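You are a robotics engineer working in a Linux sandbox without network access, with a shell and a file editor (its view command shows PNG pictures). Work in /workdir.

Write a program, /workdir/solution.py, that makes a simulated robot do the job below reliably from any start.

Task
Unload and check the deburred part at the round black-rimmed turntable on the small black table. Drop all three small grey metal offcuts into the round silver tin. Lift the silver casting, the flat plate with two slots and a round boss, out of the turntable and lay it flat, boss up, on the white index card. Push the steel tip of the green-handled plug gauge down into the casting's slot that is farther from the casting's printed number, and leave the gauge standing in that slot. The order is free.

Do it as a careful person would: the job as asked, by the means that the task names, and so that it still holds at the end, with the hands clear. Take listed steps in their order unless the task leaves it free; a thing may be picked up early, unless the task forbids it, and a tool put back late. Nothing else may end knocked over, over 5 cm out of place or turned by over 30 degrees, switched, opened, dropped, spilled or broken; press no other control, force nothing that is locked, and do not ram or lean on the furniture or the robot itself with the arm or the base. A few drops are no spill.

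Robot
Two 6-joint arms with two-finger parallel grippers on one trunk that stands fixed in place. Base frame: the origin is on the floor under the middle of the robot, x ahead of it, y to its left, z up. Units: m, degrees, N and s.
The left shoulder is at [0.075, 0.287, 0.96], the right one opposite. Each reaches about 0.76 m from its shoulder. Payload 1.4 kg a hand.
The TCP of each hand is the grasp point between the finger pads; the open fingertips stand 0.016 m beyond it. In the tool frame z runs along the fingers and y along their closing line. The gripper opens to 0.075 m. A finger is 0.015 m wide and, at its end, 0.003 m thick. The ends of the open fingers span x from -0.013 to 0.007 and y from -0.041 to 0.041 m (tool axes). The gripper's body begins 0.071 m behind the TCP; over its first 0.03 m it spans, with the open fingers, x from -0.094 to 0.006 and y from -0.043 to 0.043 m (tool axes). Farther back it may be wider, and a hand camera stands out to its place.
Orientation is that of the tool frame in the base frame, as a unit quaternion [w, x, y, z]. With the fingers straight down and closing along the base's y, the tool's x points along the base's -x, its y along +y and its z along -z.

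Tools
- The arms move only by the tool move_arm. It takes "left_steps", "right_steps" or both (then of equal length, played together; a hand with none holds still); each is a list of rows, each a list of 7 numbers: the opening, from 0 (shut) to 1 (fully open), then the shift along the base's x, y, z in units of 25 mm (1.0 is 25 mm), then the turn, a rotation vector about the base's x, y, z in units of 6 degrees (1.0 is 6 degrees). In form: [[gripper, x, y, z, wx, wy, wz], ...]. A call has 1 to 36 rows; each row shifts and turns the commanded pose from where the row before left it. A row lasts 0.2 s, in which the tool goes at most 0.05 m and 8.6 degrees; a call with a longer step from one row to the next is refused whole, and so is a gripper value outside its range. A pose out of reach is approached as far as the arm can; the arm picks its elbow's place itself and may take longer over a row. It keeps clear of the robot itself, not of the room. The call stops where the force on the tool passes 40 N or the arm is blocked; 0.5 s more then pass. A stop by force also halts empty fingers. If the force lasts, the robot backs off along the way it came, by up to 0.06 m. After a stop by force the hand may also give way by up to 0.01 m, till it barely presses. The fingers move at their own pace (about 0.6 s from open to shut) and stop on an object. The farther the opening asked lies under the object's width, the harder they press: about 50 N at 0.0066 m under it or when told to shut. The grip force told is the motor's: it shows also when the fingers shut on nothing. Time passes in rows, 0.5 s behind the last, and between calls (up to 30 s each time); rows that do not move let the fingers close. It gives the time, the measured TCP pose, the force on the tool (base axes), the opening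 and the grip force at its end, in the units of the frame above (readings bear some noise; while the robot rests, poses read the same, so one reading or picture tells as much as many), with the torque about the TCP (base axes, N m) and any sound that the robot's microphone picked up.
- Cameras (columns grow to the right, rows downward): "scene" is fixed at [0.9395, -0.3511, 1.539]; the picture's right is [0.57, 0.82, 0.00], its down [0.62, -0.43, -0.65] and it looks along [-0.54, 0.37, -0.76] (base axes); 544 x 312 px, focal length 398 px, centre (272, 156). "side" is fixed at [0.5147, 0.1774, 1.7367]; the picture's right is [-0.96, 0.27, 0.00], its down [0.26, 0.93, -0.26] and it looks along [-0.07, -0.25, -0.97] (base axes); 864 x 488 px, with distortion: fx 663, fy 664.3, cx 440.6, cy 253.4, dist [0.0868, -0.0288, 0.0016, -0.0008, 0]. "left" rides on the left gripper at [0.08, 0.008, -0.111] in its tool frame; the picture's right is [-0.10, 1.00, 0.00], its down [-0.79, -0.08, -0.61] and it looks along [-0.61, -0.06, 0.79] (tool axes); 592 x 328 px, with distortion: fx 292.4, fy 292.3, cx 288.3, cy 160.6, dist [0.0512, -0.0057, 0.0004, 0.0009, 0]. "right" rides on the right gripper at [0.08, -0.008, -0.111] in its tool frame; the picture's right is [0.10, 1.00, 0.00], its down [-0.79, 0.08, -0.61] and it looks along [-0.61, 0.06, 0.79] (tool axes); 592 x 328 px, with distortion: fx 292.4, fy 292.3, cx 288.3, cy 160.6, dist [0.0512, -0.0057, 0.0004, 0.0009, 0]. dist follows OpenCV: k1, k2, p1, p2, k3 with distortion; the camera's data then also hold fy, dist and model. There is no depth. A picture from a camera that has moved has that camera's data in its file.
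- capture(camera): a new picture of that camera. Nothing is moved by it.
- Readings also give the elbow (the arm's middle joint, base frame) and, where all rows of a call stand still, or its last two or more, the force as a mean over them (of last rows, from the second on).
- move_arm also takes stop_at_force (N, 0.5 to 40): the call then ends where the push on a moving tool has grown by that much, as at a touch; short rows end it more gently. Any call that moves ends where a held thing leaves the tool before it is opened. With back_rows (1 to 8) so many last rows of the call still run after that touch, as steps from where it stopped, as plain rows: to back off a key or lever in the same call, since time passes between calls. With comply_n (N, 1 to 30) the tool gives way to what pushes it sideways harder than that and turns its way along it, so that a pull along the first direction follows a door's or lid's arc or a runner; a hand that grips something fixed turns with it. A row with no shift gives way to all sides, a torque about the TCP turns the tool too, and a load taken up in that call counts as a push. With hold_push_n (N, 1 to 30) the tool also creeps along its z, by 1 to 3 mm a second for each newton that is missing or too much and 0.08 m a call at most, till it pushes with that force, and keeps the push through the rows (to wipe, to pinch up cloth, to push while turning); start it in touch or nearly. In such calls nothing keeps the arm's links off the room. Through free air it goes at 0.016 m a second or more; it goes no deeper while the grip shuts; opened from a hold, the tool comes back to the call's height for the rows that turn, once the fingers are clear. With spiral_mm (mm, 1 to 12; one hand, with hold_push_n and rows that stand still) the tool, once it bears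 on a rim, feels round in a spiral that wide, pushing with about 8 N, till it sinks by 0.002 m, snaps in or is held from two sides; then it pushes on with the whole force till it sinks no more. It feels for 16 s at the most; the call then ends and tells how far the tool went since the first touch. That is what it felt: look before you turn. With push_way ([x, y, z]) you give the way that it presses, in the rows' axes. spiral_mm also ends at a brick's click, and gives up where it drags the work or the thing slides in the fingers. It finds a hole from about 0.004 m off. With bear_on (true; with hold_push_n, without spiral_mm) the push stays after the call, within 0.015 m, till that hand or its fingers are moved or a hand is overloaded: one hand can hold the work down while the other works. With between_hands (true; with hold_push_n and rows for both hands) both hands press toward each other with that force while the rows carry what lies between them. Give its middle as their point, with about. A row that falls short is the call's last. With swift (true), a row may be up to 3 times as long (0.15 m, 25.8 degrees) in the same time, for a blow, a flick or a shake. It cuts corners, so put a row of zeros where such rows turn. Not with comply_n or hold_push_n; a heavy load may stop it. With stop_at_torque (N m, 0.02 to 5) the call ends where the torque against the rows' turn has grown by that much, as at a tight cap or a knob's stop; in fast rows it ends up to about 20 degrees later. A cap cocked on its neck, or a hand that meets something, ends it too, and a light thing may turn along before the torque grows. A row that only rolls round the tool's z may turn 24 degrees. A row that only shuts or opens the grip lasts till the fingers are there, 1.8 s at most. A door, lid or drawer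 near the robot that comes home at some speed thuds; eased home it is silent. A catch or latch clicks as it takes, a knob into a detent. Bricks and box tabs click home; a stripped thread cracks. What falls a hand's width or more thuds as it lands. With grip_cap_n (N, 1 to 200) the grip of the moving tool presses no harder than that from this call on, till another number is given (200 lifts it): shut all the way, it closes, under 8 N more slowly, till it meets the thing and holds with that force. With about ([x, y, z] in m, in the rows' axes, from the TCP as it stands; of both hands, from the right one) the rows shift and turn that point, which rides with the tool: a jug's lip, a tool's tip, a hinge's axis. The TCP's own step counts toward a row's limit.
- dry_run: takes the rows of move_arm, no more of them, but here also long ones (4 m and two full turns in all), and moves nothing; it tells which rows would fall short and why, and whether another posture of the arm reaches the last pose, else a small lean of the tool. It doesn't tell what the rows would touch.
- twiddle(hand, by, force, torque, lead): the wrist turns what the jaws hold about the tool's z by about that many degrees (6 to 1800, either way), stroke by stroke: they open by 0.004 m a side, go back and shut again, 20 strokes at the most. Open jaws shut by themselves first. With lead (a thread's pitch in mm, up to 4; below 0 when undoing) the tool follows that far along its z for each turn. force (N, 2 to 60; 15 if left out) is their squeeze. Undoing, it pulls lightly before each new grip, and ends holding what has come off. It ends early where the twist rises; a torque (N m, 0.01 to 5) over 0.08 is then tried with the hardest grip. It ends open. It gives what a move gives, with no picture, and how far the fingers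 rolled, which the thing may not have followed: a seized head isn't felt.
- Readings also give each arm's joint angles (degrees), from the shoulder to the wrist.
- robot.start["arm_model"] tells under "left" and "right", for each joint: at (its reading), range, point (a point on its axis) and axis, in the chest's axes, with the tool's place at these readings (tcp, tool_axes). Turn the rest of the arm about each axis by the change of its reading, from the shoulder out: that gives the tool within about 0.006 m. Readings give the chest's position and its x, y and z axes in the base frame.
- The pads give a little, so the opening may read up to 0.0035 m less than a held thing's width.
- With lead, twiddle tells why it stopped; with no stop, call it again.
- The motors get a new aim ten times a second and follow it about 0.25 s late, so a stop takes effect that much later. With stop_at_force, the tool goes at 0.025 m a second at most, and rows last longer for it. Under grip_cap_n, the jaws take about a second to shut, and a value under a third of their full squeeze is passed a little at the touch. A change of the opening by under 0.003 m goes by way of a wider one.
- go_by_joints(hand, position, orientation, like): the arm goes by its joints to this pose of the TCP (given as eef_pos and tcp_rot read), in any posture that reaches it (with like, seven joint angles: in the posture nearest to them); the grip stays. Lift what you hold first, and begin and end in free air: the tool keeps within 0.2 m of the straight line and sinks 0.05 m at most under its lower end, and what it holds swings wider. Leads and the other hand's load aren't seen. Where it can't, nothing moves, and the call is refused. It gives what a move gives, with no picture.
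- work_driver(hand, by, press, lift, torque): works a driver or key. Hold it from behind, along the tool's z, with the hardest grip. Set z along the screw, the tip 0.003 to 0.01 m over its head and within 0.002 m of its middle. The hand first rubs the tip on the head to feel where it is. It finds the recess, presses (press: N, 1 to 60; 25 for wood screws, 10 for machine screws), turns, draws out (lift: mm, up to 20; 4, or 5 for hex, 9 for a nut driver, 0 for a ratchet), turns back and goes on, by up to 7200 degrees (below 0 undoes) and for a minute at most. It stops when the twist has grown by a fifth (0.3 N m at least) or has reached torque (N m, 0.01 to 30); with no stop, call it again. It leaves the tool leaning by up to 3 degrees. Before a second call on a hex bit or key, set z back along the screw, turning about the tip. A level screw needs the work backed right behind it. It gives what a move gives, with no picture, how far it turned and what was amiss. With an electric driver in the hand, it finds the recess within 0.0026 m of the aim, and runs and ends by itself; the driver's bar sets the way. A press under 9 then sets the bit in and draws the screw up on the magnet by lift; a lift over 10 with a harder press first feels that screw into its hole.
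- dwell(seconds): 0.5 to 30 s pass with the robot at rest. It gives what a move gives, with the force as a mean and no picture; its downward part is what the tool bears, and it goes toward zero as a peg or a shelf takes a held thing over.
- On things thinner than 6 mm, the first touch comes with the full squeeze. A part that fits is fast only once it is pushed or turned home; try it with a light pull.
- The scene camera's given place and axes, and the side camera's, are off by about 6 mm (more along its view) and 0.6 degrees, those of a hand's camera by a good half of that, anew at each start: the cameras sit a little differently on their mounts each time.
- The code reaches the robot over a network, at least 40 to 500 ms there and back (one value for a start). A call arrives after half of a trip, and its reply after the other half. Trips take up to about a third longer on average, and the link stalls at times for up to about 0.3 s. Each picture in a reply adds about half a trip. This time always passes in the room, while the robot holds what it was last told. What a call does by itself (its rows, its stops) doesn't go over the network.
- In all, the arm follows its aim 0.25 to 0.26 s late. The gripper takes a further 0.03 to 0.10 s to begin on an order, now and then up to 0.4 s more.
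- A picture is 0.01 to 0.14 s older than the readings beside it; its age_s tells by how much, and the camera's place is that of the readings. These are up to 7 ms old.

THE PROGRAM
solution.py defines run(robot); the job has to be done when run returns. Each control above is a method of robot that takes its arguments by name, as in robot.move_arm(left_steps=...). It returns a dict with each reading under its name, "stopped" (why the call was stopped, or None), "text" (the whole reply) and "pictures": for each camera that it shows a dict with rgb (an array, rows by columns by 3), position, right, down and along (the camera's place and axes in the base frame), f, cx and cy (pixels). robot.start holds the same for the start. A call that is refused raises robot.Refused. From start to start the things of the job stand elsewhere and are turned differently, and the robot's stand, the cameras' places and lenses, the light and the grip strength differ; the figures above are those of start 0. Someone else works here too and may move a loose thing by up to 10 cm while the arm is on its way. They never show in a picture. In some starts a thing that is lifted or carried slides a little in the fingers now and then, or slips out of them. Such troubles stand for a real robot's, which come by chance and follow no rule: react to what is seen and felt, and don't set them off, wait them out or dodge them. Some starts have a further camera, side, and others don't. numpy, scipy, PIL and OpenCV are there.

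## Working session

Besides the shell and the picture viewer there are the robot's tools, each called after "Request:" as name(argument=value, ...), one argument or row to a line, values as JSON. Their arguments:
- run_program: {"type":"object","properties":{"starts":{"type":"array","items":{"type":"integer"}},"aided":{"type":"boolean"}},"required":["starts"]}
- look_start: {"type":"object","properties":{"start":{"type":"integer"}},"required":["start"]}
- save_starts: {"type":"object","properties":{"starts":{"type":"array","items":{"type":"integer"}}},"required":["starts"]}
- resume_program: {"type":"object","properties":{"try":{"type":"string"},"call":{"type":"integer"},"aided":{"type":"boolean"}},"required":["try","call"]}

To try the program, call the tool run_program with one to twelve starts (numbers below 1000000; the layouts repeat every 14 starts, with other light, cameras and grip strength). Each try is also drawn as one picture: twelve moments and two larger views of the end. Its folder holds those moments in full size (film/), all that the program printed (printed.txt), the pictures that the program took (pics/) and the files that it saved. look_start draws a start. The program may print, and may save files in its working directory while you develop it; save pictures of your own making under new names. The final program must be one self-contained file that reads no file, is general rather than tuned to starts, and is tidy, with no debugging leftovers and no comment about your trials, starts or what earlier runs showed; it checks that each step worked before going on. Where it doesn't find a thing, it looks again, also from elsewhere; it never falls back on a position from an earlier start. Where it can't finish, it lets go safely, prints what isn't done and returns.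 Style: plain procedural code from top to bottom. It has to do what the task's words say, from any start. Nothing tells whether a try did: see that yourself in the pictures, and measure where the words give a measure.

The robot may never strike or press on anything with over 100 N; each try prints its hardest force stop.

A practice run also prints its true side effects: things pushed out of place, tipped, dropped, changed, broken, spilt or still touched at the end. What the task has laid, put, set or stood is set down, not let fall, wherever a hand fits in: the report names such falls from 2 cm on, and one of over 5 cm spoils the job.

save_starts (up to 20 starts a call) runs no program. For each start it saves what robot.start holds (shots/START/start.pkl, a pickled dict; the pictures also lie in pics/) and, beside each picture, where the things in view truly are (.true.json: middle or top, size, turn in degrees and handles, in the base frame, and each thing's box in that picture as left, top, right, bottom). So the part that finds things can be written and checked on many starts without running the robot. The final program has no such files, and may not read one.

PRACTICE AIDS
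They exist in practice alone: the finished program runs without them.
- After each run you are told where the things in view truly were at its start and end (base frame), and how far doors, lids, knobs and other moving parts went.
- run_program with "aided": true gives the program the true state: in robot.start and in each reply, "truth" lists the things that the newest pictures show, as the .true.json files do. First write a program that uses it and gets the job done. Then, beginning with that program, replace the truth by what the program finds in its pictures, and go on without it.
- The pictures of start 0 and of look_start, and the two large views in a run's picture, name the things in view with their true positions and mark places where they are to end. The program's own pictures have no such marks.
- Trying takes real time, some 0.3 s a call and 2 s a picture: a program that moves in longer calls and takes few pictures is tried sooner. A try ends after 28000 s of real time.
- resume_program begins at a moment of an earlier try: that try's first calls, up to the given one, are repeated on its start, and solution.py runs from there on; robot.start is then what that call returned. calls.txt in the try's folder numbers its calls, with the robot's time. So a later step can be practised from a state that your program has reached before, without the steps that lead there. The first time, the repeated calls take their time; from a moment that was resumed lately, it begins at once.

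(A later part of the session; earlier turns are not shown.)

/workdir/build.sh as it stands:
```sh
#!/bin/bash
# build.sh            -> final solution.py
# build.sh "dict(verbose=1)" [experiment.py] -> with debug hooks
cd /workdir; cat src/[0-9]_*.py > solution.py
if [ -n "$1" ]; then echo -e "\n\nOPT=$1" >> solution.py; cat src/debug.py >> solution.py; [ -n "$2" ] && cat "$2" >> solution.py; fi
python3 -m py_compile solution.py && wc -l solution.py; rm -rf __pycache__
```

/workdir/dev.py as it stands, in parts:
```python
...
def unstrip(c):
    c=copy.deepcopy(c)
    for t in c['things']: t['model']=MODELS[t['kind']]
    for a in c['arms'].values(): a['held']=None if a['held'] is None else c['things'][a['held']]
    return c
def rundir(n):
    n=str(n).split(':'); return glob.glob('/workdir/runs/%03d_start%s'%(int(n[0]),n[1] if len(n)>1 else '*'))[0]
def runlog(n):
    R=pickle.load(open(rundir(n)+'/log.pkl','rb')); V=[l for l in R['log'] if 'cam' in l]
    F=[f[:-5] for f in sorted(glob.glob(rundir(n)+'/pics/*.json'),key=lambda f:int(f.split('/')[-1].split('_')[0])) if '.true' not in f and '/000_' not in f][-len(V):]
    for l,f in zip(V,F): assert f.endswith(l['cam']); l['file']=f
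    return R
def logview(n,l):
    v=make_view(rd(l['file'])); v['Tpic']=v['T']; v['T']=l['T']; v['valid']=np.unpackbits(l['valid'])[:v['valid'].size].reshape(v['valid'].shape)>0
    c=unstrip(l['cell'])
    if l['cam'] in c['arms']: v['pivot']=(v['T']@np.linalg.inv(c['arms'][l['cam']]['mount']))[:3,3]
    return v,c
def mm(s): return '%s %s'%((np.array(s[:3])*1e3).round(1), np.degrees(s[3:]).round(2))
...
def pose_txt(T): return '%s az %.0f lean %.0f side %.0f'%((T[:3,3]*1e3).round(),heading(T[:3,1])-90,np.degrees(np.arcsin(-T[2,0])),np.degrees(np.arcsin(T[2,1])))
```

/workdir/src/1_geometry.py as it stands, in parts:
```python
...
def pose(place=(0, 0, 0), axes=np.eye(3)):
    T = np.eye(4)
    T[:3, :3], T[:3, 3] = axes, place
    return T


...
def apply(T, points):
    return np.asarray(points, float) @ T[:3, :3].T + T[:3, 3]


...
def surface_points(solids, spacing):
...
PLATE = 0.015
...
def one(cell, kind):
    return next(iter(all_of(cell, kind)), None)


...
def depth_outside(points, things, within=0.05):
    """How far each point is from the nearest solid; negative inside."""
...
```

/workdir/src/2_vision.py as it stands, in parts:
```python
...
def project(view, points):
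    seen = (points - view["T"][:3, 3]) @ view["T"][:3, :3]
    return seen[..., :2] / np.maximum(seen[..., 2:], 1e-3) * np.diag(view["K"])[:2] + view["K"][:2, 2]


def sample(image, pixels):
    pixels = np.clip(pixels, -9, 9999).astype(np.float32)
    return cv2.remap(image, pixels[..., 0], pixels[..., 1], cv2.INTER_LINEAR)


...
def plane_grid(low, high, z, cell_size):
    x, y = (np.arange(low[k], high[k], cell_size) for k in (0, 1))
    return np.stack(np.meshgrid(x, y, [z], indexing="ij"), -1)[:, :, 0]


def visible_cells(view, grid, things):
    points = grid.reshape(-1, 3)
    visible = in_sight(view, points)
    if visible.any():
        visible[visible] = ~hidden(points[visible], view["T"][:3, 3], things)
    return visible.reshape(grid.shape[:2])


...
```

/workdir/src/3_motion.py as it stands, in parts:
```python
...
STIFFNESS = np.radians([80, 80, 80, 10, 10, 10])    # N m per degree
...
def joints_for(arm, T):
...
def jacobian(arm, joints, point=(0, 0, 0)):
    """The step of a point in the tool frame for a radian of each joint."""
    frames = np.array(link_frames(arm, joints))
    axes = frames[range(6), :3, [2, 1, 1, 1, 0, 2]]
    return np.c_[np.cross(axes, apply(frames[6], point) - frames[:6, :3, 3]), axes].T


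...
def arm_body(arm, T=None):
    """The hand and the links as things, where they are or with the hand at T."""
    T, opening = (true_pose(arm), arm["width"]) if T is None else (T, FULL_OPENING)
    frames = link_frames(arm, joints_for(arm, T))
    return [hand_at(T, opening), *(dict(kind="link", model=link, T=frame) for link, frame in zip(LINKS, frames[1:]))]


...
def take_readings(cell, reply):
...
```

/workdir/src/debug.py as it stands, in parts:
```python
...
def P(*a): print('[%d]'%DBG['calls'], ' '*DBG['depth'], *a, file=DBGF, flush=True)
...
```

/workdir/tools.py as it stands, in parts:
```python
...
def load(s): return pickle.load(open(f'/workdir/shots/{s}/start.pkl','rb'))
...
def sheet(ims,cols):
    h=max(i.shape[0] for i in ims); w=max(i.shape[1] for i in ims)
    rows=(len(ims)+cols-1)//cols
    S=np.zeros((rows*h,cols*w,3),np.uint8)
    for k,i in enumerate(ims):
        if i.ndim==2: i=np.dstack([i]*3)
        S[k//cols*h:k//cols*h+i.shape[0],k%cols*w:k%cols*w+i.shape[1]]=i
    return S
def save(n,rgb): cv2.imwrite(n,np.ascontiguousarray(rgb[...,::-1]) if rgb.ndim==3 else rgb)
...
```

```bash
cd /workdir && cat > ex/a.py <<'E'
def experiment(robot):
    r=robot.start
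    cmd=np.array(r['left_eef_pos'])*1e3
    def go(name,rows):
        nonlocal cmd
        rows=np.array(rows,float)
        full=[[0,*(x[:3]/25),*(x[3:]/6)] for x in rows]
        r=robot.move_arm(left_steps=np.array(full).tolist())
        p=np.array(r['left_eef_pos'])*1e3; cmd=cmd+rows[:,:3].sum(0)
        P(name,'n',len(rows),'t',r['clock'],'pos',p,'lead',cmd-p,'%.1f'%np.linalg.norm(cmd-p),'F',r['left_wrist_force'],'STOP' if r['stopped'] else '')
        if r['stopped']:
            cmd=prev[0].copy()
            prev[0]=p
            return False
        prev[0]=p
        return True
    prev=[cmd.copy()]
    up=lambda mm,n:[[0,0,mm/n,0,0,0]]*n
    bearrow=[1.3,-.6,3.6,-.22,-.59,0]
    go('bear+lift',[bearrow]*16+up(150,15))
    tests=[('still3',up(0,3)),('still10',up(0,10)),('down20x10',up(-20,10)),('up20x10',up(20,10)),('down33x1',up(-33,1)),('up33x1',up(33,1)),
           ('down33+3',up(-33,1)+up(-6,3)),('up33+4',up(34,1)+up(16,4)),('down33+8',up(-33,1)+up(-17,8)),('up 30x15',up(30,15)),('down 30x15',up(-30,15)),
           ('up 40x4',up(40,4)),('up2x5',up(2,5)),('down 40x4',up(-40,4)),('down2x5',up(-2,5)),('up 40x20',up(40,20)),('down 40x20',up(-40,20))]
    for name,rows in tests:
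        if not go(name,rows):
            go('recover',[bearrow]*16+up(10,2))
E
./build.sh "dict(verbose=1)" ex/a.py
```

```text
1783 solution.py
```

Request:
resume_program(
  try="010_start0",
  call=77,
  aided=true,
)

```text
start 0: the program ran to its end; ended at 222 s after 18 calls; force stops 0; side effects: casting done is still touched; casting done doesn't lie flat; picture: runs/011_start0/film.png
truly, at the start (base frame, m): sprue offcut middle [0.509, -0.227, 0.744], turned -135.0 degrees; offcut tin middle [0.499, -0.053, 0.765], turned -135.0 degrees; sprue offcut middle [0.512, -0.181, 0.744], turned -115.0 degrees; sprue offcut middle [0.507, 0.11, 0.744], turned 6.0 degrees; finished casting middle [0.654, 0.03, 0.819], turned -135.0 degrees; index card middle [0.575, -0.169, 0.741], turned -85.0 degrees; plug gauge middle [0.523, -0.286, 0.747], turned -85.0 degrees; deburred slot top [0.659, 0.062, 0.797], turned -135.0 degrees
truly, at the end (base frame, m): sprue offcut middle [0.5, -0.051, 0.756], turned -153.0 degrees; offcut tin middle [0.499, -0.053, 0.765], turned -135.0 degrees; sprue offcut middle [0.508, -0.036, 0.748], turned -147.0 degrees; sprue offcut middle [0.5, -0.053, 0.748], turned -21.0 degrees; finished casting middle [0.63, 0.038, 0.837], turned -138.0 degrees; index card middle [0.575, -0.169, 0.741], turned -85.0 degrees; plug gauge middle [0.523, -0.286, 0.747], turned -85.0 degrees; deburred slot top [0.632, 0.072, 0.816], turned -138.0 degrees; black turntable middle [0.656, 0.03, 0.763], turned to 0.0 degrees (shut 0.0, open 360.0)
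truly, parts that move: black turntable turns from 0 (shut) to 360 (open) degrees: -0 at the start, -0 to -0 on the way, 0 at the end
```

```bash
cd /workdir && cat runs/011_start0/dbg.txt | cut -c1-200
```

```text
[1]  !! stopped in row 31 (left hand): the arm was blocked; the commanded pose is now the measured one stopped in row 31 (left hand): the arm was blocked; the commanded pose is now the measured one
[1]  bear+lift n 31 t 181.7 pos [596.4  -6.5 911.9] lead [ 37.1 -16.9 139.3] 145.1 F [0.1, -0.3, -4.1] STOP
[2]  still3 n 3 t 183.0 pos [596.3  -6.4 911.7] lead [ 16.4  -7.4 -68.1] 70.4 F [0.7, -0.5, -4.3] 
[3]  still10 n 10 t 185.7 pos [596.2  -6.4 911.4] lead [ 16.5  -7.4 -67.8] 70.2 F [0.6, -0.8, -4.6] 
[4]  down20x10 n 10 t 188.4 pos [594.7  -5.9 892.6] lead [ 18.   -7.9 -69. ] 71.7 F [0.8, -1.0, -4.3] 
[5]  up20x10 n 10 t 191.1 pos [594.6  -5.6 900.4] lead [ 18.1  -8.2 -56.8] 60.2 F [-4.8, 1.5, -7.5] 
[6]  down33x1 n 1 t 192.0 pos [595.7  -7.  883.6] lead [ 17.   -6.8 -73. ] 75.3 F [0.9, 0.0, -3.0] 
[7]  up33x1 n 1 t 192.9 pos [592.4  -5.8 892.7] lead [ 20.3  -8.  -49.1] 53.7 F [-8.4, 4.4, -8.4] 
[8]  down33+3 n 4 t 194.3 pos [594.7  -6.6 875. ] lead [ 18.   -7.2 -70.4] 73.0 F [-1.2, 0.7, -3.6] 
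[9]  up33+4 n 5 t 196.0 pos [595.2  -5.6 899.9] lead [ 17.5  -8.2 -45.3] 49.3 F [-5.6, 2.2, -9.1] 
[10]  down33+8 n 9 t 198.6 pos [594.3  -4.4 872.6] lead [ 18.4  -9.4 -68. ] 71.1 F [7.5, -4.1, -4.8] 
[11]  up 30x15 n 15 t 202.3 pos [593.   -5.5 884.1] lead [ 19.7  -8.3 -49.5] 53.9 F [-3.1, 2.1, -8.3] 
[12]  down 30x15 n 15 t 206.0 pos [593.9  -5.1 872.7] lead [ 18.8  -8.7 -68.1] 71.2 F [1.6, 0.2, -4.8] 
[13]  up 40x4 n 4 t 207.5 pos [594.8  -4.9 892.2] lead [ 17.9  -8.9 -47.6] 51.6 F [-3.8, 1.6, -9.3] 
[14]  up2x5 n 5 t 209.2 pos [594.5  -5.2 892.5] lead [ 18.2  -8.6 -45.9] 50.1 F [-1.3, 1.0, -9.0] 
[15]  down 40x4 n 4 t 210.7 pos [595.2  -5.9 876. ] lead [ 17.5  -7.9 -69.4] 72.0 F [0.1, 0.4, -3.7] 
[16]  down2x5 n 5 t 212.4 pos [594.4  -5.5 872.9] lead [ 18.3  -8.3 -68.3] 71.2 F [0.3, 0.0, -4.3] 
[17]  up 40x20 n 20 t 217.1 pos [594.3  -5.4 890.9] lead [ 18.4  -8.4 -46.3] 50.5 F [-2.1, 0.0, -9.2] 
[18]  down 40x20 n 20 t 221.8 pos [594.   -5.5 873.1] lead [ 18.7  -8.3 -68.5] 71.5 F [0.8, 0.1, -3.9] 
[18]  clock 222s real 473s cpu 1s
```

```bash
cd /workdir && cat > ex/a.py <<'E'
def experiment(robot):
    r=robot.start
    def go(name,rows):
        rows=np.array(rows,float)
        full=[[0,*(x[:3]/25),*(x[3:]/6)] for x in rows]
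        r=robot.move_arm(left_steps=np.array(full).tolist())
        P(name,'n',len(rows),'t',r['clock'],'pos',np.array(r['left_eef_pos'])*1e3,'q',r['left_joint angles'],'F',r['left_wrist_force'],'STOP' if r['stopped'] else '')
        return not r['stopped']
    P(np.array(r['left_eef_pos'])*1e3,r['left_joint angles'],r['text'])
    R=np.array([[-2.4,5.2,-33.2,3.4,2.1,0.2],[2.,1.6,-3.,1.,-0.2,0.5],[4.,3.6,-1.8,0.6,-0.1,0.6],[0.5,0.5,-0.9,0.3,-0.1,0.1]])
    S=R.sum(0)
    for name,rows in [('still',[S*0]*3),('slow',[S/12]*12),('back',[-S/12]*12),('row1',R[:1]),('rest',R[1:]),('back',[-S/12]*12),('even4',[S/4]*4),('back',[-S/12]*12),('same',R),('back',[-S/12]*12)]:
        if not go(name,rows): break
E
./build.sh "dict(verbose=1)" ex/a.py
```

```text
1770 solution.py
```

Request:
resume_program(
  try="010_start0",
  call=86,
  aided=true,
)

```text
start 0: the program ran to its end; ended at 199 s after 1 calls; force stops 0; side effects: casting done is still touched; casting done doesn't lie flat; picture: runs/012_start0/film.png
truly, at the start (base frame, m): sprue offcut middle [0.509, -0.227, 0.744], turned -135.0 degrees; offcut tin middle [0.499, -0.053, 0.765], turned -135.0 degrees; sprue offcut middle [0.512, -0.181, 0.744], turned -115.0 degrees; sprue offcut middle [0.507, 0.11, 0.744], turned 6.0 degrees; finished casting middle [0.654, 0.03, 0.819], turned -135.0 degrees; index card middle [0.575, -0.169, 0.741], turned -85.0 degrees; plug gauge middle [0.523, -0.286, 0.747], turned -85.0 degrees; deburred slot top [0.659, 0.062, 0.797], turned -135.0 degrees
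truly, at the end (base frame, m): sprue offcut middle [0.5, -0.051, 0.756], turned -153.0 degrees; offcut tin middle [0.499, -0.053, 0.765], turned -135.0 degrees; sprue offcut middle [0.508, -0.036, 0.748], turned -147.0 degrees; sprue offcut middle [0.5, -0.053, 0.748], turned -21.0 degrees; finished casting middle [0.549, -0.157, 0.777], turned -137.0 degrees; index card middle [0.575, -0.169, 0.741], turned -85.0 degrees; plug gauge middle [0.523, -0.286, 0.747], turned -85.0 degrees; deburred slot top [0.55, -0.122, 0.759], turned -137.0 degrees; black turntable middle [0.656, 0.03, 0.763], turned to 0.0 degrees (shut 0.0, open 360.0)
truly, parts that move: black turntable turns from 0 (shut) to 360 (open) degrees: 0 at the start, 0 to 0 on the way, 0 at the end
```

```bash
cd /workdir && cat runs/012_start0/dbg.txt | cut -c1-220
```

```text
[0]  [ 531.7 -227.9  858.6] [49.0, 76.0, 0.0, 27.9, 18.5, 93.6, 0.8] clock: 196.9
left_eef_pos: [0.5317, -0.2279, 0.8586]
left_tcp_rot: [0.449, 0.343, 0.805, -0.179]
left_wrist_force: [0.7, -0.7, -4.6]
left_torque: [-0.33, 0.0, 0.01]
left_gripper_width: 0.0398
left_gripper_force: 49.7
left_joint angles: [49.0, 76.0, 0.0, 27.9, 18.5, 93.6, 0.8]
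left_elbow: [0.2412, 0.0905, 1.0256]
right_eef_pos: [0.4876, -0.3299, 0.8524]
right_tcp_rot: [0.361, -0.46, 0.787, 0.196]
right_wrist_force: [0.2, -0.4, -1.0]
right_torque: [0.01, 0.01, -0.01]
right_gripper_width: 0.0749
right_gripper_force: 0.0
right_joint angles: [-16.4, 29.9, 0.0, 102.9, 31.0, 43.6, -70.0]
right_elbow: [0.2074, -0.3434, 1.1899]
left joints allow a turn about the tool's z of: [110.0, -120.0]
chest position: [-0.0, 0.0, 0.9601]
chest axes: [[1.0, 0.0, -0.0002], [0.0, 1.0, 0.0], [0.0002, 0.0, 1.0]]
stops so far: 2
stopped in row 14 (left hand): the arm was blocked; the commanded pose is now the measured one
[1]  !! stopped in row 3 (left hand): the arm was blocked; the commanded pose is now the measured one stopped in row 3 (left hand): the arm was blocked; the commanded pose is now the measured one
[1]  still n 3 t 198.7 pos [ 513.4 -211.3  811.6] q [49.0, 77.8, 0.0, 29.1, 23.8, 92.7, 1.8] F [-0.4, 0.1, -5.1] STOP
[1]  clock 199s real 62s cpu 1s
```

```bash
cd /workdir && ls runs/012_start0 runs/012_start0/film; cat runs/012_start0/calls.txt | tail -5; cat runs/012_start0/printed.txt | head; python3 -c "
from tools import *
import glob
from PIL import Image
f=sorted(glob.glob('runs/012_start0/film/*.png'))
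print([Image.open(x).size for x in f][:2])"
```

```text
runs/012_start0:
calls.txt
dbg.txt
film
film.png
log.pkl
printed.txt
solution.py

runs/012_start0/film:
00_173s.png
01_173s.png
02_184s.png
03_184s.png
04_184s.png
05_184s.png
06_197s.png
07_197s.png
08_197s.png
09_197s.png
10_199s.png
11_199s.png
83 188.5 s capture
84 189.7 s capture
85 190.1 s capture
86 196.9 s move_arm
87 198.7 s move_arm
[(640, 400), (640, 400)]
```

View /workdir/runs/012_start0/film.png

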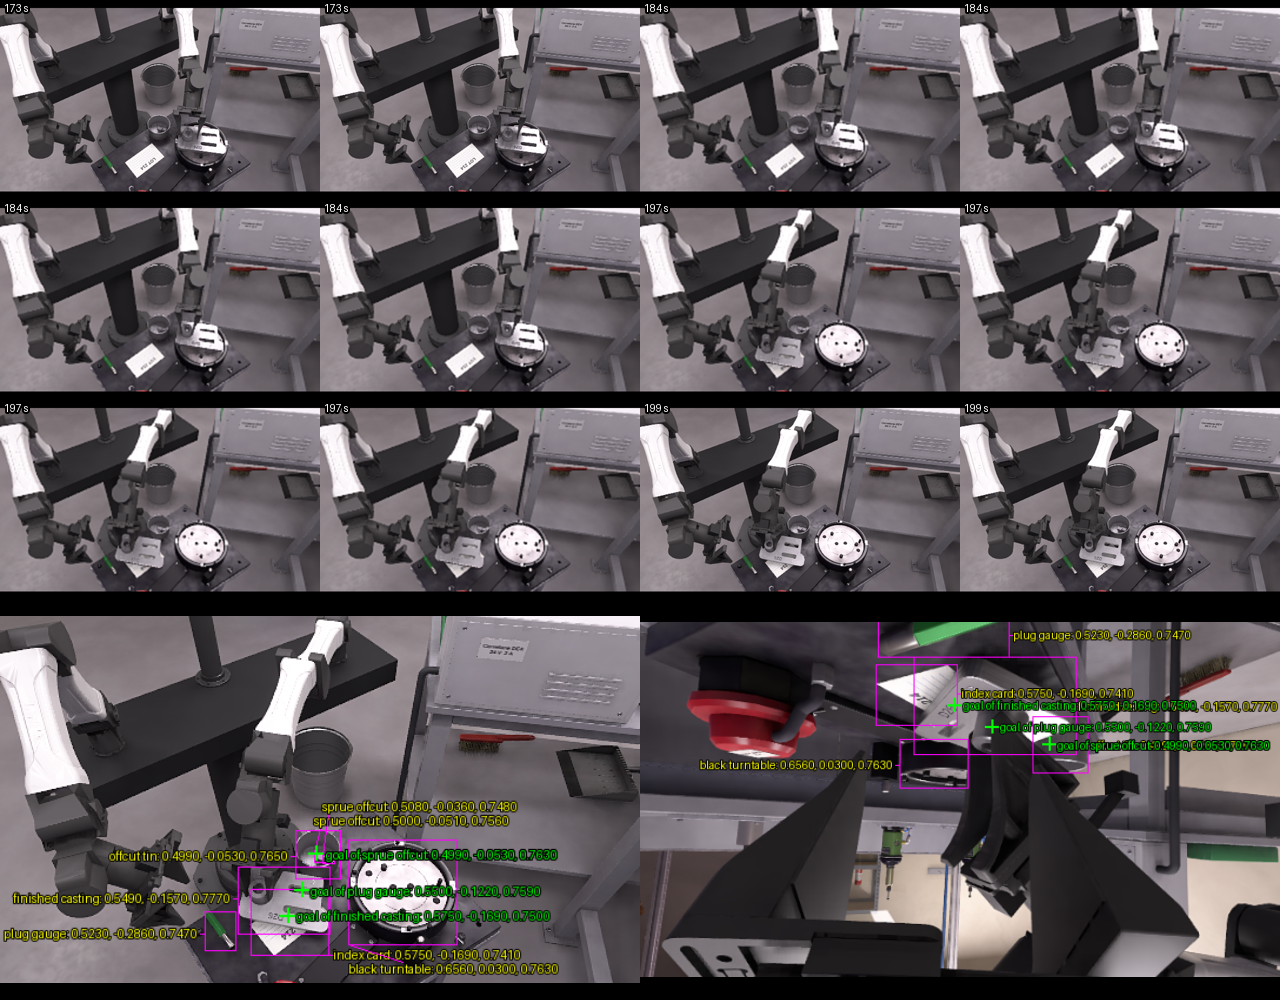

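```bash
cd /workdir && cat > ex/a.py <<'E'
def experiment(robot):
    r=robot.start
    cmd=np.array(r['left_eef_pos'])*1e3
    def go(name,rows,**k):
        nonlocal cmd
        rows=np.array(rows,float)
        full=[[0,*(x[:3]/25),*(x[3:]/6)] for x in rows]
        r=robot.move_arm(left_steps=np.array(full).tolist(),**k)
        p=np.array(r['left_eef_pos'])*1e3; cmd=cmd+rows[:,:3].sum(0)
        P(name,'n',len(rows),'t',r['clock'],'pos',p,'lead',cmd-p,'%.1f'%np.linalg.norm(cmd-p),'q',r['left_joint angles'],'F',r['left_wrist_force'],'STOP' if r['stopped'] else '')
        return not r['stopped']
    up=lambda mm,n:[[0,0,mm/n,0,0,0]]*n
    bearrow=[1.3,-.6,3.6,-.22,-.59,0]
    R=np.array([[-2.4,5.2,-33.2,3.4,2.1,0.2],[2.,1.6,-3.,1.,-0.2,0.5],[4.,3.6,-1.8,0.6,-0.1,0.6],[0.5,0.5,-0.9,0.3,-0.1,0.1]]); S=R.sum(0)
    go('bear',[bearrow]*14)
    go('lift',up(130,13))
    go('carry',[np.array([-90,-205,0,-9,-1.2,-.7])/14]*14)
    for name,rows in [('still',[S*0]*3),('up',up(20,3)),('still',[S*0]*3),('slow',[S/12]*12),('still',[S*0]*3),('back',[-S/12]*12),('row1',R[:1]),('rest',R[1:]),('back',[-S/12]*12),('even4',[S/4]*4),('back',[-S/12]*12),('same',R),('back',[-S/12]*12)]:
        if not go(name,rows): break
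E
./build.sh "dict(verbose=1)" ex/a.py
```

```text
1776 solution.py
```

Request:
resume_program(
  try="010_start0",
  call=77,
  aided=true,
)

```text
start 0: the program ran to its end; ended at 197 s after 9 calls; force stops 0; side effects: casting done is still touched; casting done doesn't lie flat; picture: runs/013_start0/film.png
truly, at the start (base frame, m): sprue offcut middle [0.509, -0.227, 0.744], turned -135.0 degrees; offcut tin middle [0.499, -0.053, 0.765], turned -135.0 degrees; sprue offcut middle [0.512, -0.181, 0.744], turned -115.0 degrees; sprue offcut middle [0.507, 0.11, 0.744], turned 6.0 degrees; finished casting middle [0.654, 0.03, 0.819], turned -135.0 degrees; index card middle [0.575, -0.169, 0.741], turned -85.0 degrees; plug gauge middle [0.523, -0.286, 0.747], turned -85.0 degrees; deburred slot top [0.659, 0.062, 0.797], turned -135.0 degrees
truly, at the end (base frame, m): sprue offcut middle [0.498, -0.049, 0.756], turned -152.0 degrees; offcut tin middle [0.497, -0.051, 0.765], turned -134.0 degrees; sprue offcut middle [0.507, -0.035, 0.748], turned -147.0 degrees; sprue offcut middle [0.499, -0.051, 0.748], turned -21.0 degrees; finished casting middle [0.529, -0.135, 0.802], turned -135.0 degrees; index card middle [0.575, -0.169, 0.741], turned -85.0 degrees; plug gauge middle [0.523, -0.286, 0.747], turned -85.0 degrees; deburred slot top [0.527, -0.099, 0.787], turned -135.0 degrees; black turntable middle [0.656, 0.03, 0.763], turned to 0.0 degrees (shut 0.0, open 360.0)
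truly, parts that move: black turntable turns from 0 (shut) to 360 (open) degrees: 0 at the start, 0 to 0 on the way, 0 at the end
```

```bash
cd /workdir && cat runs/013_start0/dbg.txt | cut -c1-220
```

```text
[1]  bear n 14 t 177.8 pos [614.  -14.  846.6] lead [16.9 -8.2 47.4] 51.0 q [26.6, 51.9, 0.0, 83.4, -18.9, 75.7, -11.3] F [3.8, -1.5, -2.6] 
[2]  !! stopped in row 13 (left hand): the arm was blocked; the commanded pose is now the measured one stopped in row 13 (left hand): the arm was blocked; the commanded pose is now the measured one
[2]  lift n 13 t 181.6 pos [590.7  -3.2 886.2] lead [ 40.2 -19.  137.8] 144.8 q [26.7, 47.1, 0.0, 72.2, 10.7, 75.9, -10.3] F [0.5, 0.6, -4.3] STOP
[3]  carry n 14 t 185.1 pos [ 504.3 -200.8  874.2] lead [ 36.6 -26.4 149.8] 156.4 q [48.3, 58.7, 0.0, 57.8, 6.5, 90.7, 4.8] F [-7.9, 9.9, -6.4] 
[4]  still n 3 t 186.4 pos [ 504.1 -201.1  874.5] lead [ 36.8 -26.1 149.5] 156.2 q [48.3, 58.7, 0.0, 57.8, 6.4, 90.7, 4.8] F [-6.4, 6.6, -6.0] 
[5]  up n 3 t 187.7 pos [ 505.3 -202.6  891.6] lead [ 35.6 -24.6 152.4] 158.4 q [48.3, 58.5, 0.0, 54.0, 10.7, 90.7, 4.8] F [-5.7, 5.9, -6.9] 
[6]  still n 3 t 189.0 pos [ 505.4 -202.7  891.5] lead [ 35.5 -24.5 152.5] 158.5 q [48.3, 58.5, 0.0, 53.9, 10.7, 90.7, 4.8] F [-5.1, 6.6, -6.9] 
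[7]  slow n 12 t 192.1 pos [ 507.1 -192.3  863. ] lead [ 37.9 -24.  142.1] 149.0 q [48.2, 61.0, 0.0, 53.2, 12.6, 92.8, 3.7] F [-5.2, 5.9, -4.8] 
[8]  still n 3 t 193.4 pos [ 507.2 -192.3  863. ] lead [ 37.8 -24.  142.1] 149.0 q [48.2, 61.0, 0.0, 53.1, 12.6, 92.8, 3.7] F [-5.9, 6.0, -5.5] 
[9]  !! stopped in row 12 (left hand): the arm was blocked; the commanded pose is now the measured one stopped in row 12 (left hand): the arm was blocked; the commanded pose is now the measured one
[9]  back n 12 t 196.9 pos [ 490.5 -186.   833.5] lead [ 50.4 -41.2 210.5] 220.3 q [48.3, 62.1, 0.0, 54.7, 15.0, 90.8, 5.2] F [1.0, -0.7, -3.8] STOP
[9]  clock 197s real 40s cpu 1s
```

```bash
cd /workdir && cat > ex/a.py <<'E'
def experiment(robot):
    r=robot.start; arm=dict(base=np.array([.06,.3,.96]))
    st=dict(z=0)
    def go(name,rows,**k):
        rows=np.array(rows,float)
        full=[[0,*(x[:3]/25),*(x[3:]/6)] for x in rows]
        r=robot.move_arm(left_steps=np.array(full).tolist(),**k)
        w,x,y,z=r['left_tcp_rot']; T=pose(r['left_eef_pos'],Rotation.from_quat([x,y,z,w]).as_matrix())
        q=joints_for(arm,T); J=jacobian(arm,q); lead=-J.T@np.r_[r['left_wrist_force'],r['left_torque']]/STIFFNESS
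        s=J@np.radians(lead); st['z']=T[2,3]*1e3
        P('%-12s'%name,'n',len(rows),'t',r['clock'],'pos',T[:3,3]*1e3,'q',q[1:4],'lead',lead[1:4],'%.0f mm %.1f deg'%(np.linalg.norm(s[:3])*1e3,np.degrees(np.linalg.norm(s[3:]))),'STOP' if r['stopped'] else '')
        return not r['stopped']
    up=lambda mm,n:[[0,0,mm/n,0,0,0]]*n
    bearrow=[1.3,-.6,3.6,-.22,-.59,0]
    relax=up(0,1)+up(-18,1)
    go('bear',[bearrow]*14)
    go('lift',up(150,10)+relax)
    tests=[('up40x4 rel',up(58,4)+relax),('down40x4',up(-40,4)),('up40x12 rel',up(58,12)+relax),('down40x4',up(-40,4)),('up40 still10 rel',up(58,4)+up(0,10)+relax),('down40x4',up(-40,4)),
      ('up40x4',up(55,4)),('still',up(0,3)),('down40x4',up(-55,4)),('up dec',up(30,2)+up(12,1)+up(7,1)+up(4,1)+up(2,1)),('still',up(0,3)),('down40x4',up(-55,4)),('up40x12',up(55,12)),('still',up(0,3)),('down40x4',up(-55,4))]
    def series():
        for name,rows in tests:
            if not go(name,rows):
                go('still',up(0,3))
                if name.startswith('down') or 1: go('recover',[bearrow]*14+up(18+(930-st['z']-40),2)+relax)
    series()
    go('carry',[np.array([-65,-225,0,-9,-1.2,-.7])/14]*14+relax)
    series()
E
./build.sh "dict(verbose=1)" ex/a.py
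```

```text
1784 solution.py
```

Request:
resume_program(
  try="010_start0",
  call=77,
  aided=true,
)

```text
start 0: the program ran to its end; ended at 218 s after 21 calls; force stops 0; side effects: casting done is still touched; picture: runs/014_start0/film.png
truly, at the start (base frame, m): sprue offcut middle [0.509, -0.227, 0.744], turned -135.0 degrees; offcut tin middle [0.499, -0.053, 0.765], turned -135.0 degrees; sprue offcut middle [0.512, -0.181, 0.744], turned -115.0 degrees; sprue offcut middle [0.507, 0.11, 0.744], turned 6.0 degrees; finished casting middle [0.654, 0.03, 0.819], turned -135.0 degrees; index card middle [0.575, -0.169, 0.741], turned -85.0 degrees; plug gauge middle [0.523, -0.286, 0.747], turned -85.0 degrees; deburred slot top [0.659, 0.062, 0.797], turned -135.0 degrees
truly, at the end (base frame, m): sprue offcut middle [0.496, -0.047, 0.756], turned -153.0 degrees; offcut tin middle [0.493, -0.047, 0.765], turned -136.0 degrees; sprue offcut middle [0.504, -0.032, 0.748], turned -148.0 degrees; sprue offcut middle [0.497, -0.049, 0.748], turned -22.0 degrees; finished casting middle [0.532, -0.138, 0.766], turned -136.0 degrees; index card middle [0.574, -0.166, 0.744], turned -85.0 degrees; plug gauge middle [0.523, -0.286, 0.747], turned -85.0 degrees; deburred slot top [0.536, -0.107, 0.742], turned -136.0 degrees; black turntable middle [0.656, 0.03, 0.763], turned to 0.0 degrees (shut 0.0, open 360.0)
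truly, parts that move: black turntable turns from 0 (shut) to 360 (open) degrees: 0 at the start, 0 to 0 on the way, 0 at the end
Traceback (most recent call last):
  File "solution.py", line 1752, in run
    if 'experiment' in globals(): experiment(robot)
                                  ~~~~~~~~~~^^^^^^^
  File "solution.py", line 1784, in experiment
    series()
    ~~~~~~^^
  File "solution.py", line 1781, in series
    if name.startswith('down') or 1: go('recover',[bearrow]*14+up(18+(930-st['z']-40),2)+relax)
                                     ~~^^^^^^^^^^^^^^^^^^^^^^^^^^^^^^^^^^^^^^^^^^^^^^^^^^^^^^^^
  File "solution.py", line 1764, in go
    r=robot.move_arm(left_steps=np.array(full).tolist(),**k)
  File "solution.py", line 1665, in f
    r=getattr(s.r,n)(**k); DBG['calls']+=1; DBG['clock']=r.get('clock',DBG['clock'])
Refused: row 15 steps farther than a row can; nothing moved
```

```bash
cd /workdir && cat runs/014_start0/dbg.txt | grep -v '!!' | cut -c1-220
```

```text
[1]  bear         n 14 t 177.8 pos [614.  -14.  846.6] q [51.9 69.7 -5.2] lead [-1.  -0.1 -1. ] 16 mm 2.6 deg 
[2]  lift         n 12 t 181.4 pos [591.3  -3.6 890.4] q [47.3 56.9 26.2] lead [-1.3 -0.7 -1. ] 23 mm 3.1 deg STOP
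[3]  up40x4 rel   n 6 t 183.3 pos [592.6  -4.2 920.2] q [47.  50.  34.5] lead [-1.7  0.4  8. ] 30 mm 7.0 deg 
[4]  down40x4     n 4 t 184.9 pos [589.2  -3.  887.3] q [47.2 57.5 26.1] lead [-2.1 -0.5  1.4] 22 mm 1.8 deg 
[5]  up40x12 rel  n 14 t 188.4 pos [593.3  -4.6 921.6] q [46.8 50.2 34.1] lead [-1.6  0.1  5.6] 18 mm 4.1 deg 
[6]  down40x4     n 4 t 189.8 pos [591.8  -4.3 892.1] q [47.3 56.5 26.5] lead [-1.2 -0.7 -2.1] 25 mm 4.3 deg 
[7]  up40 still10 rel n 16 t 193.7 pos [593.2  -4.6 920.7] q [46.9 50.1 34.1] lead [-2.  -0.6  1.3] 21 mm 1.5 deg 
[8]  down40x4     n 4 t 195.2 pos [592.2  -4.4 893.3] q [47.2 56.5 26.4] lead [-1.7 -1.  -2.7] 36 mm 5.9 deg 
[9]  up40x4       n 4 t 196.7 pos [595.   -5.5 933.8] q [46.8 47.5 36.5] lead [ -4.1  -4.4 -20. ] 151 mm 28.8 deg 
[10]  still        n 3 t 198.0 pos [595.1  -5.3 934.2] q [46.8 47.5 36.5] lead [ -3.3  -2.8 -10.8] 95 mm 17.1 deg 
[11]  down40x4     n 4 t 199.5 pos [592.7  -4.  892.1] q [47.5 56.1 26.8] lead [-1.7 -1.2 -4.3] 43 mm 7.6 deg 
[12]  up dec       n 6 t 201.4 pos [593.5  -5.3 929.3] q [47.1 47.7 36.6] lead [-3.1 -1.6 -2.1] 51 mm 6.9 deg 
[13]  still        n 3 t 202.7 pos [593.6  -5.3 929.1] q [47.1 47.7 36.6] lead [-3.9 -2.8 -9.1] 94 mm 16.0 deg 
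[14]  down40x4     n 4 t 204.2 pos [591.3  -3.2 888.6] q [47.6 56.7 26.4] lead [-1.6 -0.7 -1.3] 28 mm 4.1 deg 
[15]  up40x12      n 12 t 207.3 pos [594.4  -4.7 929.5] q [47.  47.9 36.3] lead [ -4.6  -3.9 -14.8] 132 mm 23.5 deg 
[16]  still        n 3 t 208.6 pos [594.3  -4.7 929.2] q [47.  48.  36.2] lead [ -3.5  -2.9 -11.3] 100 mm 18.1 deg 
[17]  down40x4     n 4 t 210.1 pos [591.8  -2.6 887.8] q [47.6 56.8 26.3] lead [-1.8 -0.4  1. ] 20 mm 2.0 deg 
[18]  carry        n 16 t 214.5 pos [ 513.1 -207.8  802.4] q [78.8 14.8 38.2] lead [-2.5 -1.9 -8. ] 75 mm 12.4 deg STOP
[19]  up40x4 rel   n 6 t 216.3 pos [ 499.3 -194.5  792.6] q [82.8  5.5 49.9] lead [-1.  -0.8 -5.3] 38 mm 7.1 deg STOP
[20]  still        n 3 t 217.6 pos [ 500.2 -195.6  794.2] q [82.8  5.2 49.8] lead [-1.4 -1.3 -9. ] 61 mm 11.7 deg 
Traceback (most recent call last):
  File "solution.py", line 1752, in run
    if 'experiment' in globals(): experiment(robot)
                                  ~~~~~~~~~~^^^^^^^
  File "solution.py", line 1784, in experiment
    series()
    ~~~~~~^^
  File "solution.py", line 1781, in series
    if name.startswith('down') or 1: go('recover',[bearrow]*14+up(18+(930-st['z']-40),2)+relax)
                                     ~~^^^^^^^^^^^^^^^^^^^^^^^^^^^^^^^^^^^^^^^^^^^^^^^^^^^^^^^^
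  File "solution.py", line 1764, in go
    r=robot.move_arm(left_steps=np.array(full).tolist(),**k)
  File "solution.py", line 1665, in f
    r=getattr(s.r,n)(**k); DBG['calls']+=1; DBG['clock']=r.get('clock',DBG['clock'])
Refused: row 15 steps farther than a row can; nothing moved
[20]  clock 218s real 95s cpu 1s
```

```bash
cd /workdir
cat > t12.py <<'E'
from dev import *
for run in sys.argv[1:]:
  R=pickle.load(open(rundir(run)+'/log.pkl','rb'))
  cell=unstrip(R['log'][0]['cell'])
  for a in cell['arms'].values(): a['load_point']=np.zeros(3); a['errors']=a['errors']*0; a['seen_at']=np.zeros((0,4,4)); a['local_errors']=np.zeros((0,6))
  last=None
  for c,k,r in R['moves']:
    take_readings(cell,r); L,Rr=[arm_body(a) for a in cell['arms'].values()]
    g=[[depth_outside(apply(a['T'],surface_points(a['model']['solids'],.015)),[b],.3).min() for b in Rr] for a in L]
    key=(np.array(g)*200).round().tolist()
    if np.min(g)<.06 and key!=last: print(run,c,(np.array(g)*1e3).round().astype(int).tolist(),[pose_txt(a['read']) for a in cell['arms'].values()])
    last=key
E
python3 t12.py 10:0 10:1; grep -n "meet" runs/*/dbg.txt | cut -c1-200
```

```text
10:0 86 [[45, 251, 133, 117], [300, 295, 300, 300], [104, 217, 172, 200], [63, 239, 166, 163]] ['[ 521. -223.  879.] az -45 lean 59 side -3', '[ 487. -330.  853.] az 60 lean 48 side -1']
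10:0 89 [[47, 262, 152, 117], [296, 286, 300, 300], [92, 225, 181, 197], [66, 251, 190, 171]] ['[ 503. -198.  797.] az -44 lean 47 side -1', '[ 487. -330.  853.] az 60 lean 48 side -1']
10:0 90 [[44, 257, 153, 126], [300, 296, 300, 300], [107, 220, 178, 204], [59, 246, 189, 179]] ['[ 493. -182.  826.] az -44 lean 46 side 1', '[ 487. -330.  853.] az 60 lean 48 side -1']
10:0 98 [[27, 300, 60, 32], [238, 285, 216, 223], [68, 222, 30, 77], [72, 260, 46, 67]] ['[571. -18. 863.] az -43 lean 43 side 2', '[ 501. -166.  827.] az -45 lean 42 side 4']
10:0 102 [[33, 300, 60, 31], [238, 284, 215, 223], [68, 221, 30, 77], [71, 259, 45, 66]] ['[571. -17. 863.] az -43 lean 43 side 2', '[ 502. -165.  828.] az -45 lean 42 side 4']
10:0 103 [[32, 287, 53, 31], [254, 275, 216, 219], [69, 206, 32, 76], [62, 241, 39, 69]] ['[571. -17. 863.] az -43 lean 43 side 2', '[ 500. -164.  809.] az -47 lean 43 side 4']
10:0 104 [[32, 300, 71, 30], [219, 273, 194, 204], [56, 222, 22, 64], [58, 261, 37, 60]] ['[572. -17. 864.] az -43 lean 43 side 2', '[ 485. -154.  839.] az -47 lean 43 side 3']
10:0 107 [[26, 246, 35, 32], [239, 230, 181, 185], [81, 176, 24, 70], [56, 201, 20, 65]] ['[565. -19. 877.] az -42 lean 43 side -0', '[ 486. -151.  820.] az -48 lean 62 side 3']
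10:0 111 [[25, 240, 34, 30], [246, 230, 185, 187], [81, 169, 28, 70], [64, 194, 23, 65]] ['[565. -19. 878.] az -42 lean 43 side -0', '[ 490. -154.  815.] az -49 lean 62 side 4']
10:0 112 [[24, 252, 47, 37], [213, 221, 156, 159], [65, 184, 7, 39], [46, 205, 12, 48]] ['[565. -19. 878.] az -42 lean 43 side -0', '[ 472. -141.  847.] az -49 lean 62 side 2']
10:0 115 [[17, 256, 36, 19], [225, 295, 246, 284], [87, 196, 70, 92], [75, 213, 55, 84]] ['[542. -49. 880.] az -71 lean 43 side 3', '[ 505. -173.  824.] az -50 lean 23 side 3']
10:0 119 [[14, 253, 25, 19], [222, 293, 240, 278], [89, 193, 75, 93], [83, 210, 50, 84]] ['[542. -49. 880.] az -71 lean 43 side 3', '[ 504. -171.  808.] az -48 lean 24 side 4']
10:0 120 [[15, 248, 21, 18], [221, 291, 239, 277], [88, 187, 75, 92], [85, 205, 51, 84]] ['[542. -49. 880.] az -71 lean 43 side 3', '[ 497. -170.  801.] az -48 lean 23 side 2']
10:0 121 [[18, 249, 23, 20], [222, 292, 241, 278], [89, 187, 77, 94], [84, 205, 51, 86]] ['[542. -49. 880.] az -71 lean 43 side 3', '[ 501. -171.  801.] az -48 lean 23 side 3']
10:0 123 [[26, 239, 22, 26], [234, 290, 247, 282], [102, 177, 88, 100], [89, 193, 50, 92]] ['[542. -50. 880.] az -71 lean 43 side 3', '[ 507. -175.  785.] az -47 lean 23 side 3']
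10:0 124 [[27, 238, 21, 26], [235, 289, 247, 282], [104, 176, 88, 100], [89, 192, 50, 91]] ['[542. -50. 880.] az -71 lean 43 side 3', '[ 506. -176.  784.] az -47 lean 23 side 3']
10:0 125 [[26, 240, 21, 26], [233, 290, 248, 283], [102, 177, 89, 101], [90, 193, 50, 92]] ['[542. -50. 880.] az -71 lean 43 side 3', '[ 507. -176.  785.] az -47 lean 23 side 3']
10:0 126 [[23, 254, 31, 20], [229, 294, 244, 282], [91, 193, 74, 94], [83, 210, 52, 85]] ['[542. -50. 880.] az -71 lean 43 side 3', '[ 505. -172.  815.] az -46 lean 23 side 3']
10:0 127 [[23, 260, 36, 22], [234, 298, 248, 284], [90, 201, 75, 97], [83, 217, 56, 88]] ['[542. -50. 880.] az -71 lean 43 side 3', '[ 508. -175.  822.] az -46 lean 24 side 4']
10:0 176 [[42, 261, 20, 43], [253, 274, 223, 222], [107, 197, 77, 103], [98, 224, 57, 114]] ['[540. -46. 858.] az -87 lean 47 side 2', '[ 500. -244.  800.] az -239 lean -34 side -3']
10:0 180 [[46, 246, 14, 48], [277, 271, 231, 227], [130, 179, 96, 109], [100, 204, 57, 118]] ['[540. -46. 858.] az -87 lean 47 side 2', '[ 502. -252.  780.] az -239 lean -35 side -2']
10:0 182 [[51, 222, 6, 47], [300, 264, 238, 229], [152, 160, 108, 106], [96, 174, 61, 116]] ['[540. -46. 858.] az -86 lean 47 side 2', '[ 506. -257.  760.] az -240 lean -35 side -1']
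10:0 184 [[39, 248, 13, 43], [274, 274, 232, 227], [128, 183, 86, 103], [98, 207, 56, 112]] ['[540. -46. 858.] az -86 lean 47 side 2', '[ 504. -254.  788.] az -239 lean -34 side -1']
10:0 186 [[29, 300, 87, 50], [223, 300, 259, 283], [98, 292, 127, 142], [72, 300, 115, 104]] ['[540. -47. 858.] az -86 lean 47 side 2', '[ 539. -146.  858.] az 19 lean 57 side -1']
10:0 187 [[29, 300, 91, 49], [225, 300, 259, 283], [98, 294, 124, 141], [71, 300, 115, 103]] ['[540. -47. 858.] az -86 lean 47 side 2', '[ 541. -144.  865.] az 20 lean 58 side -0']
10:0 192 [[31, 300, 79, 53], [228, 300, 265, 289], [103, 290, 135, 149], [76, 300, 118, 112]] ['[540. -47. 858.] az -86 lean 47 side 2', '[ 543. -148.  854.] az 20 lean 58 side -0']
10:0 193 [[30, 300, 78, 51], [226, 300, 263, 288], [103, 288, 135, 147], [73, 300, 116, 109]] ['[540. -47. 858.] az -86 lean 47 side 2', '[ 544. -147.  854.] az 20 lean 59 side -1']
10:0 194 [[31, 300, 79, 53], [228, 300, 264, 289], [103, 290, 135, 149], [74, 300, 117, 112]] ['[540. -47. 858.] az -86 lean 47 side 2', '[ 542. -148.  854.] az 20 lean 58 side -0']
10:0 195 [[31, 300, 79, 51], [226, 300, 263, 288], [102, 289, 135, 147], [73, 300, 116, 109]] ['[540. -47. 858.] az -86 lean 47 side 2', '[ 544. -146.  855.] az 20 lean 59 side -0']
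10:0 196 [[30, 300, 79, 52], [226, 300, 263, 288], [104, 289, 136, 148], [73, 300, 117, 110]] ['[541. -47. 858.] az -86 lean 47 side 2', '[ 542. -148.  853.] az 20 lean 58 side -1']
10:0 202 [[28, 300, 77, 49], [226, 300, 262, 286], [103, 286, 131, 147], [72, 300, 114, 110]] ['[541. -47. 858.] az -86 lean 47 side 2', '[ 544. -146.  850.] az 20 lean 57 side -0']
10:0 203 [[29, 300, 75, 48], [223, 300, 261, 285], [102, 284, 131, 145], [72, 300, 112, 108]] ['[541. -47. 858.] az -86 lean 47 side 2', '[ 544. -145.  848.] az 20 lean 57 side -1']
10:0 204 [[28, 300, 75, 49], [224, 300, 261, 286], [103, 284, 131, 146], [72, 300, 113, 109]] ['[541. -47. 858.] az -86 lean 47 side 2', '[ 545. -145.  849.] az 20 lean 57 side -1']
10:0 209 [[30, 300, 73, 49], [224, 300, 263, 288], [102, 279, 135, 148], [71, 300, 113, 111]] ['[541. -47. 858.] az -86 lean 47 side 2', '[ 544. -144.  839.] az 20 lean 57 side -0']
10:0 210 [[32, 300, 70, 50], [226, 300, 263, 289], [102, 276, 136, 150], [71, 300, 111, 112]] ['[541. -47. 858.] az -86 lean 47 side 2', '[ 545. -144.  836.] az 20 lean 57 side -0']
10:0 215 [[33, 300, 67, 52], [226, 300, 266, 293], [102, 271, 141, 153], [71, 300, 111, 115]] ['[541. -47. 858.] az -86 lean 47 side 2', '[ 545. -144.  829.] az 20 lean 58 side -0']
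10:0 220 [[34, 300, 67, 51], [227, 300, 266, 293], [103, 270, 141, 153], [72, 300, 112, 116]] ['[541. -47. 858.] az -86 lean 47 side 2', '[ 546. -144.  829.] az 20 lean 57 side -0']
10:0 226 [[35, 300, 67, 51], [220, 300, 266, 293], [101, 270, 142, 154], [72, 300, 112, 117]] ['[541. -47. 858.] az -87 lean 47 side 2', '[ 547. -144.  829.] az 20 lean 57 side 0']
10:0 227 [[33, 300, 95, 54], [221, 300, 263, 286], [95, 299, 129, 146], [72, 300, 121, 108]] ['[541. -47. 858.] az -87 lean 47 side 2', '[ 536. -148.  866.] az 20 lean 59 side 0']
10:1 100 [[34, 300, 111, 94], [271, 300, 300, 300], [46, 247, 103, 112], [23, 264, 91, 88]] ['[ 611. -114.  852.] az -9 lean 60 side -1', '[ 507. -224.  860.] az 55 lean 48 side -3']
10:1 105 [[41, 300, 132, 101], [269, 300, 300, 300], [41, 261, 115, 114], [31, 285, 113, 88]] ['[ 611. -114.  800.] az -10 lean 60 side -1', '[ 506. -224.  861.] az 55 lean 48 side -3']
10:1 110 [[48, 300, 136, 105], [268, 300, 300, 300], [36, 267, 119, 116], [34, 292, 117, 90]] ['[ 613. -113.  790.] az -10 lean 60 side -1', '[ 506. -224.  861.] az 55 lean 48 side -3']
10:1 111 [[45, 300, 136, 106], [268, 300, 300, 300], [36, 266, 119, 114], [32, 292, 117, 87]] ['[ 613. -114.  787.] az -10 lean 60 side -2', '[ 506. -224.  861.] az 55 lean 48 side -3']
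10:1 112 [[46, 300, 138, 106], [268, 300, 300, 300], [33, 267, 120, 115], [31, 294, 120, 88]] ['[ 612. -113.  780.] az -9 lean 60 side -1', '[ 506. -224.  861.] az 55 lean 48 side -3']
10:1 113 [[46, 300, 137, 103], [268, 300, 300, 300], [33, 266, 119, 115], [30, 293, 119, 87]] ['[ 612. -114.  781.] az -9 lean 60 side -1', '[ 506. -224.  861.] az 55 lean 48 side -3']
10:1 114 [[34, 300, 128, 89], [278, 300, 300, 300], [56, 246, 116, 119], [24, 264, 109, 92]] ['[ 587. -107.  827.] az -9 lean 60 side -1', '[ 506. -224.  861.] az 55 lean 48 side -3']
runs/008_start11/dbg.txt:24:[11]     !! None right hand out of reach, approached as far as the arm can: row 21 (row 21: the arm would meet the other arm; short by 0.006 m and 1.0 degrees)
runs/008_start11/dbg.txt:28:[12]     !! None right hand out of reach, approached as far as the arm can: row 1 (row 1: the arm would meet the other arm; short by 0.004 m and 1.0 degrees)
runs/008_start11/dbg.txt:32:[13]     !! None right hand out of reach, approached as far as the arm can: row 1 (row 1: the arm would meet the other arm; short by 0.004 m and 1.0 degrees)
runs/008_start11/dbg.txt:36:[14]     !! None right hand out of reach, approached as far as the arm can: row 1 (row 1: the arm would meet the other arm; short by 0.003 m and 0.0 degrees)
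runs/008_start11/dbg.txt:40:[15]     !! None right hand out of reach, approached as far as the arm can: row 2 (row 2: the arm would meet the other arm; short by 0.009 m and 2.0 degrees)
runs/008_start11/dbg.txt:44:[16]     !! None right hand out of reach, approached as far as the arm can: row 2 (row 2: the arm would meet the other arm; short by 0.009 m and 2.0 degrees)
runs/008_start11/dbg.txt:48:[17]     !! None right hand out of reach, approached as far as the arm can: row 2 (row 2: the arm would meet the other arm; short by 0.009 m and 2.0 degrees)
runs/008_start11/dbg.txt:52:[18]     !! None right hand out of reach, approached as far as the arm can: row 2 (row 2: the arm would meet the other arm; short by 0.009 m and 2.0 degrees)
runs/008_start11/dbg.txt:56:[19]     !! None right hand out of reach, approached as far as the arm can: row 2 (row 2: the arm would meet the other arm; short by 0.009 m and 2.0 degrees)
runs/008_start11/dbg.txt:60:[20]     !! None right hand out of reach, approached as far as the arm can: row 2 (row 2: the arm would meet the other arm; short by 0.009 m and 2.0 degrees)
runs/008_start11/dbg.txt:64:[21]     !! None right hand out of reach, approached as far as the arm can: row 1 (row 1: the arm would meet the other arm; short by 0.004 m and 1.0 degrees)
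runs/008_start11/dbg.txt:68:[22]     !! None right hand out of reach, approached as far as the arm can: row 2 (row 2: the arm would meet the other arm; short by 0.009 m and 2.0 degrees)
runs/010_start0/dbg.txt:117:[103]      !! None right hand out of reach, approached as far as the arm can: row 3 (row 3: the arm would meet the other arm; short by 0.003 m and 0.0 degrees) | stops so f
runs/010_start0/dbg.txt:133:[111]      !! None right hand out of reach, approached as far as the arm can: row 2 (row 2: the arm would meet the other arm; short by 0.008 m and 1.0 degrees) | stops so f
```

```bash
cd /workdir && cat > t16.py <<'E'
from dev import *
ims=[]
for run in ('10:0','10:1','8:11','8:9','9:3'):
    R=runlog(run); n=0
    for l in R['log']:
        if l.get('cam') in ('left','right'):
            v,c=logview(run,l); cs=one(c,'casting')
            if not cs['sure']: continue
            g=apply(cs['T'],plane_grid((-.09,-.055),(.09,.055),PLATE,.0006)); vis=visible_cells(v,g,c['things'])
            if vis.mean()>.45 and n<6:
                im=sample(v['rgb'],project(v,g)).transpose(1,0,2)[::-1].copy(); im[~vis.T[::-1]]//=2
                cv2.putText(im,'%s %d'%(run,l['call']),(2,12),0,.45,(255,0,0),1); ims.append(im); n+=1
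save('v/a.png',sheet(ims,5)); print(len(ims))
E
python3 t16.py
```

```text
Traceback (most recent call last):
  File "/workdir/t16.py", line 4, in <module>
    R=runlog(run); n=0
  File "/workdir/dev.py", line 26, in runlog
    for l,f in zip(V,F): assert f.endswith(l['cam']); l['file']=f
                                ~~~~~~~~~~^^^^^^^^^^
AssertionError
```

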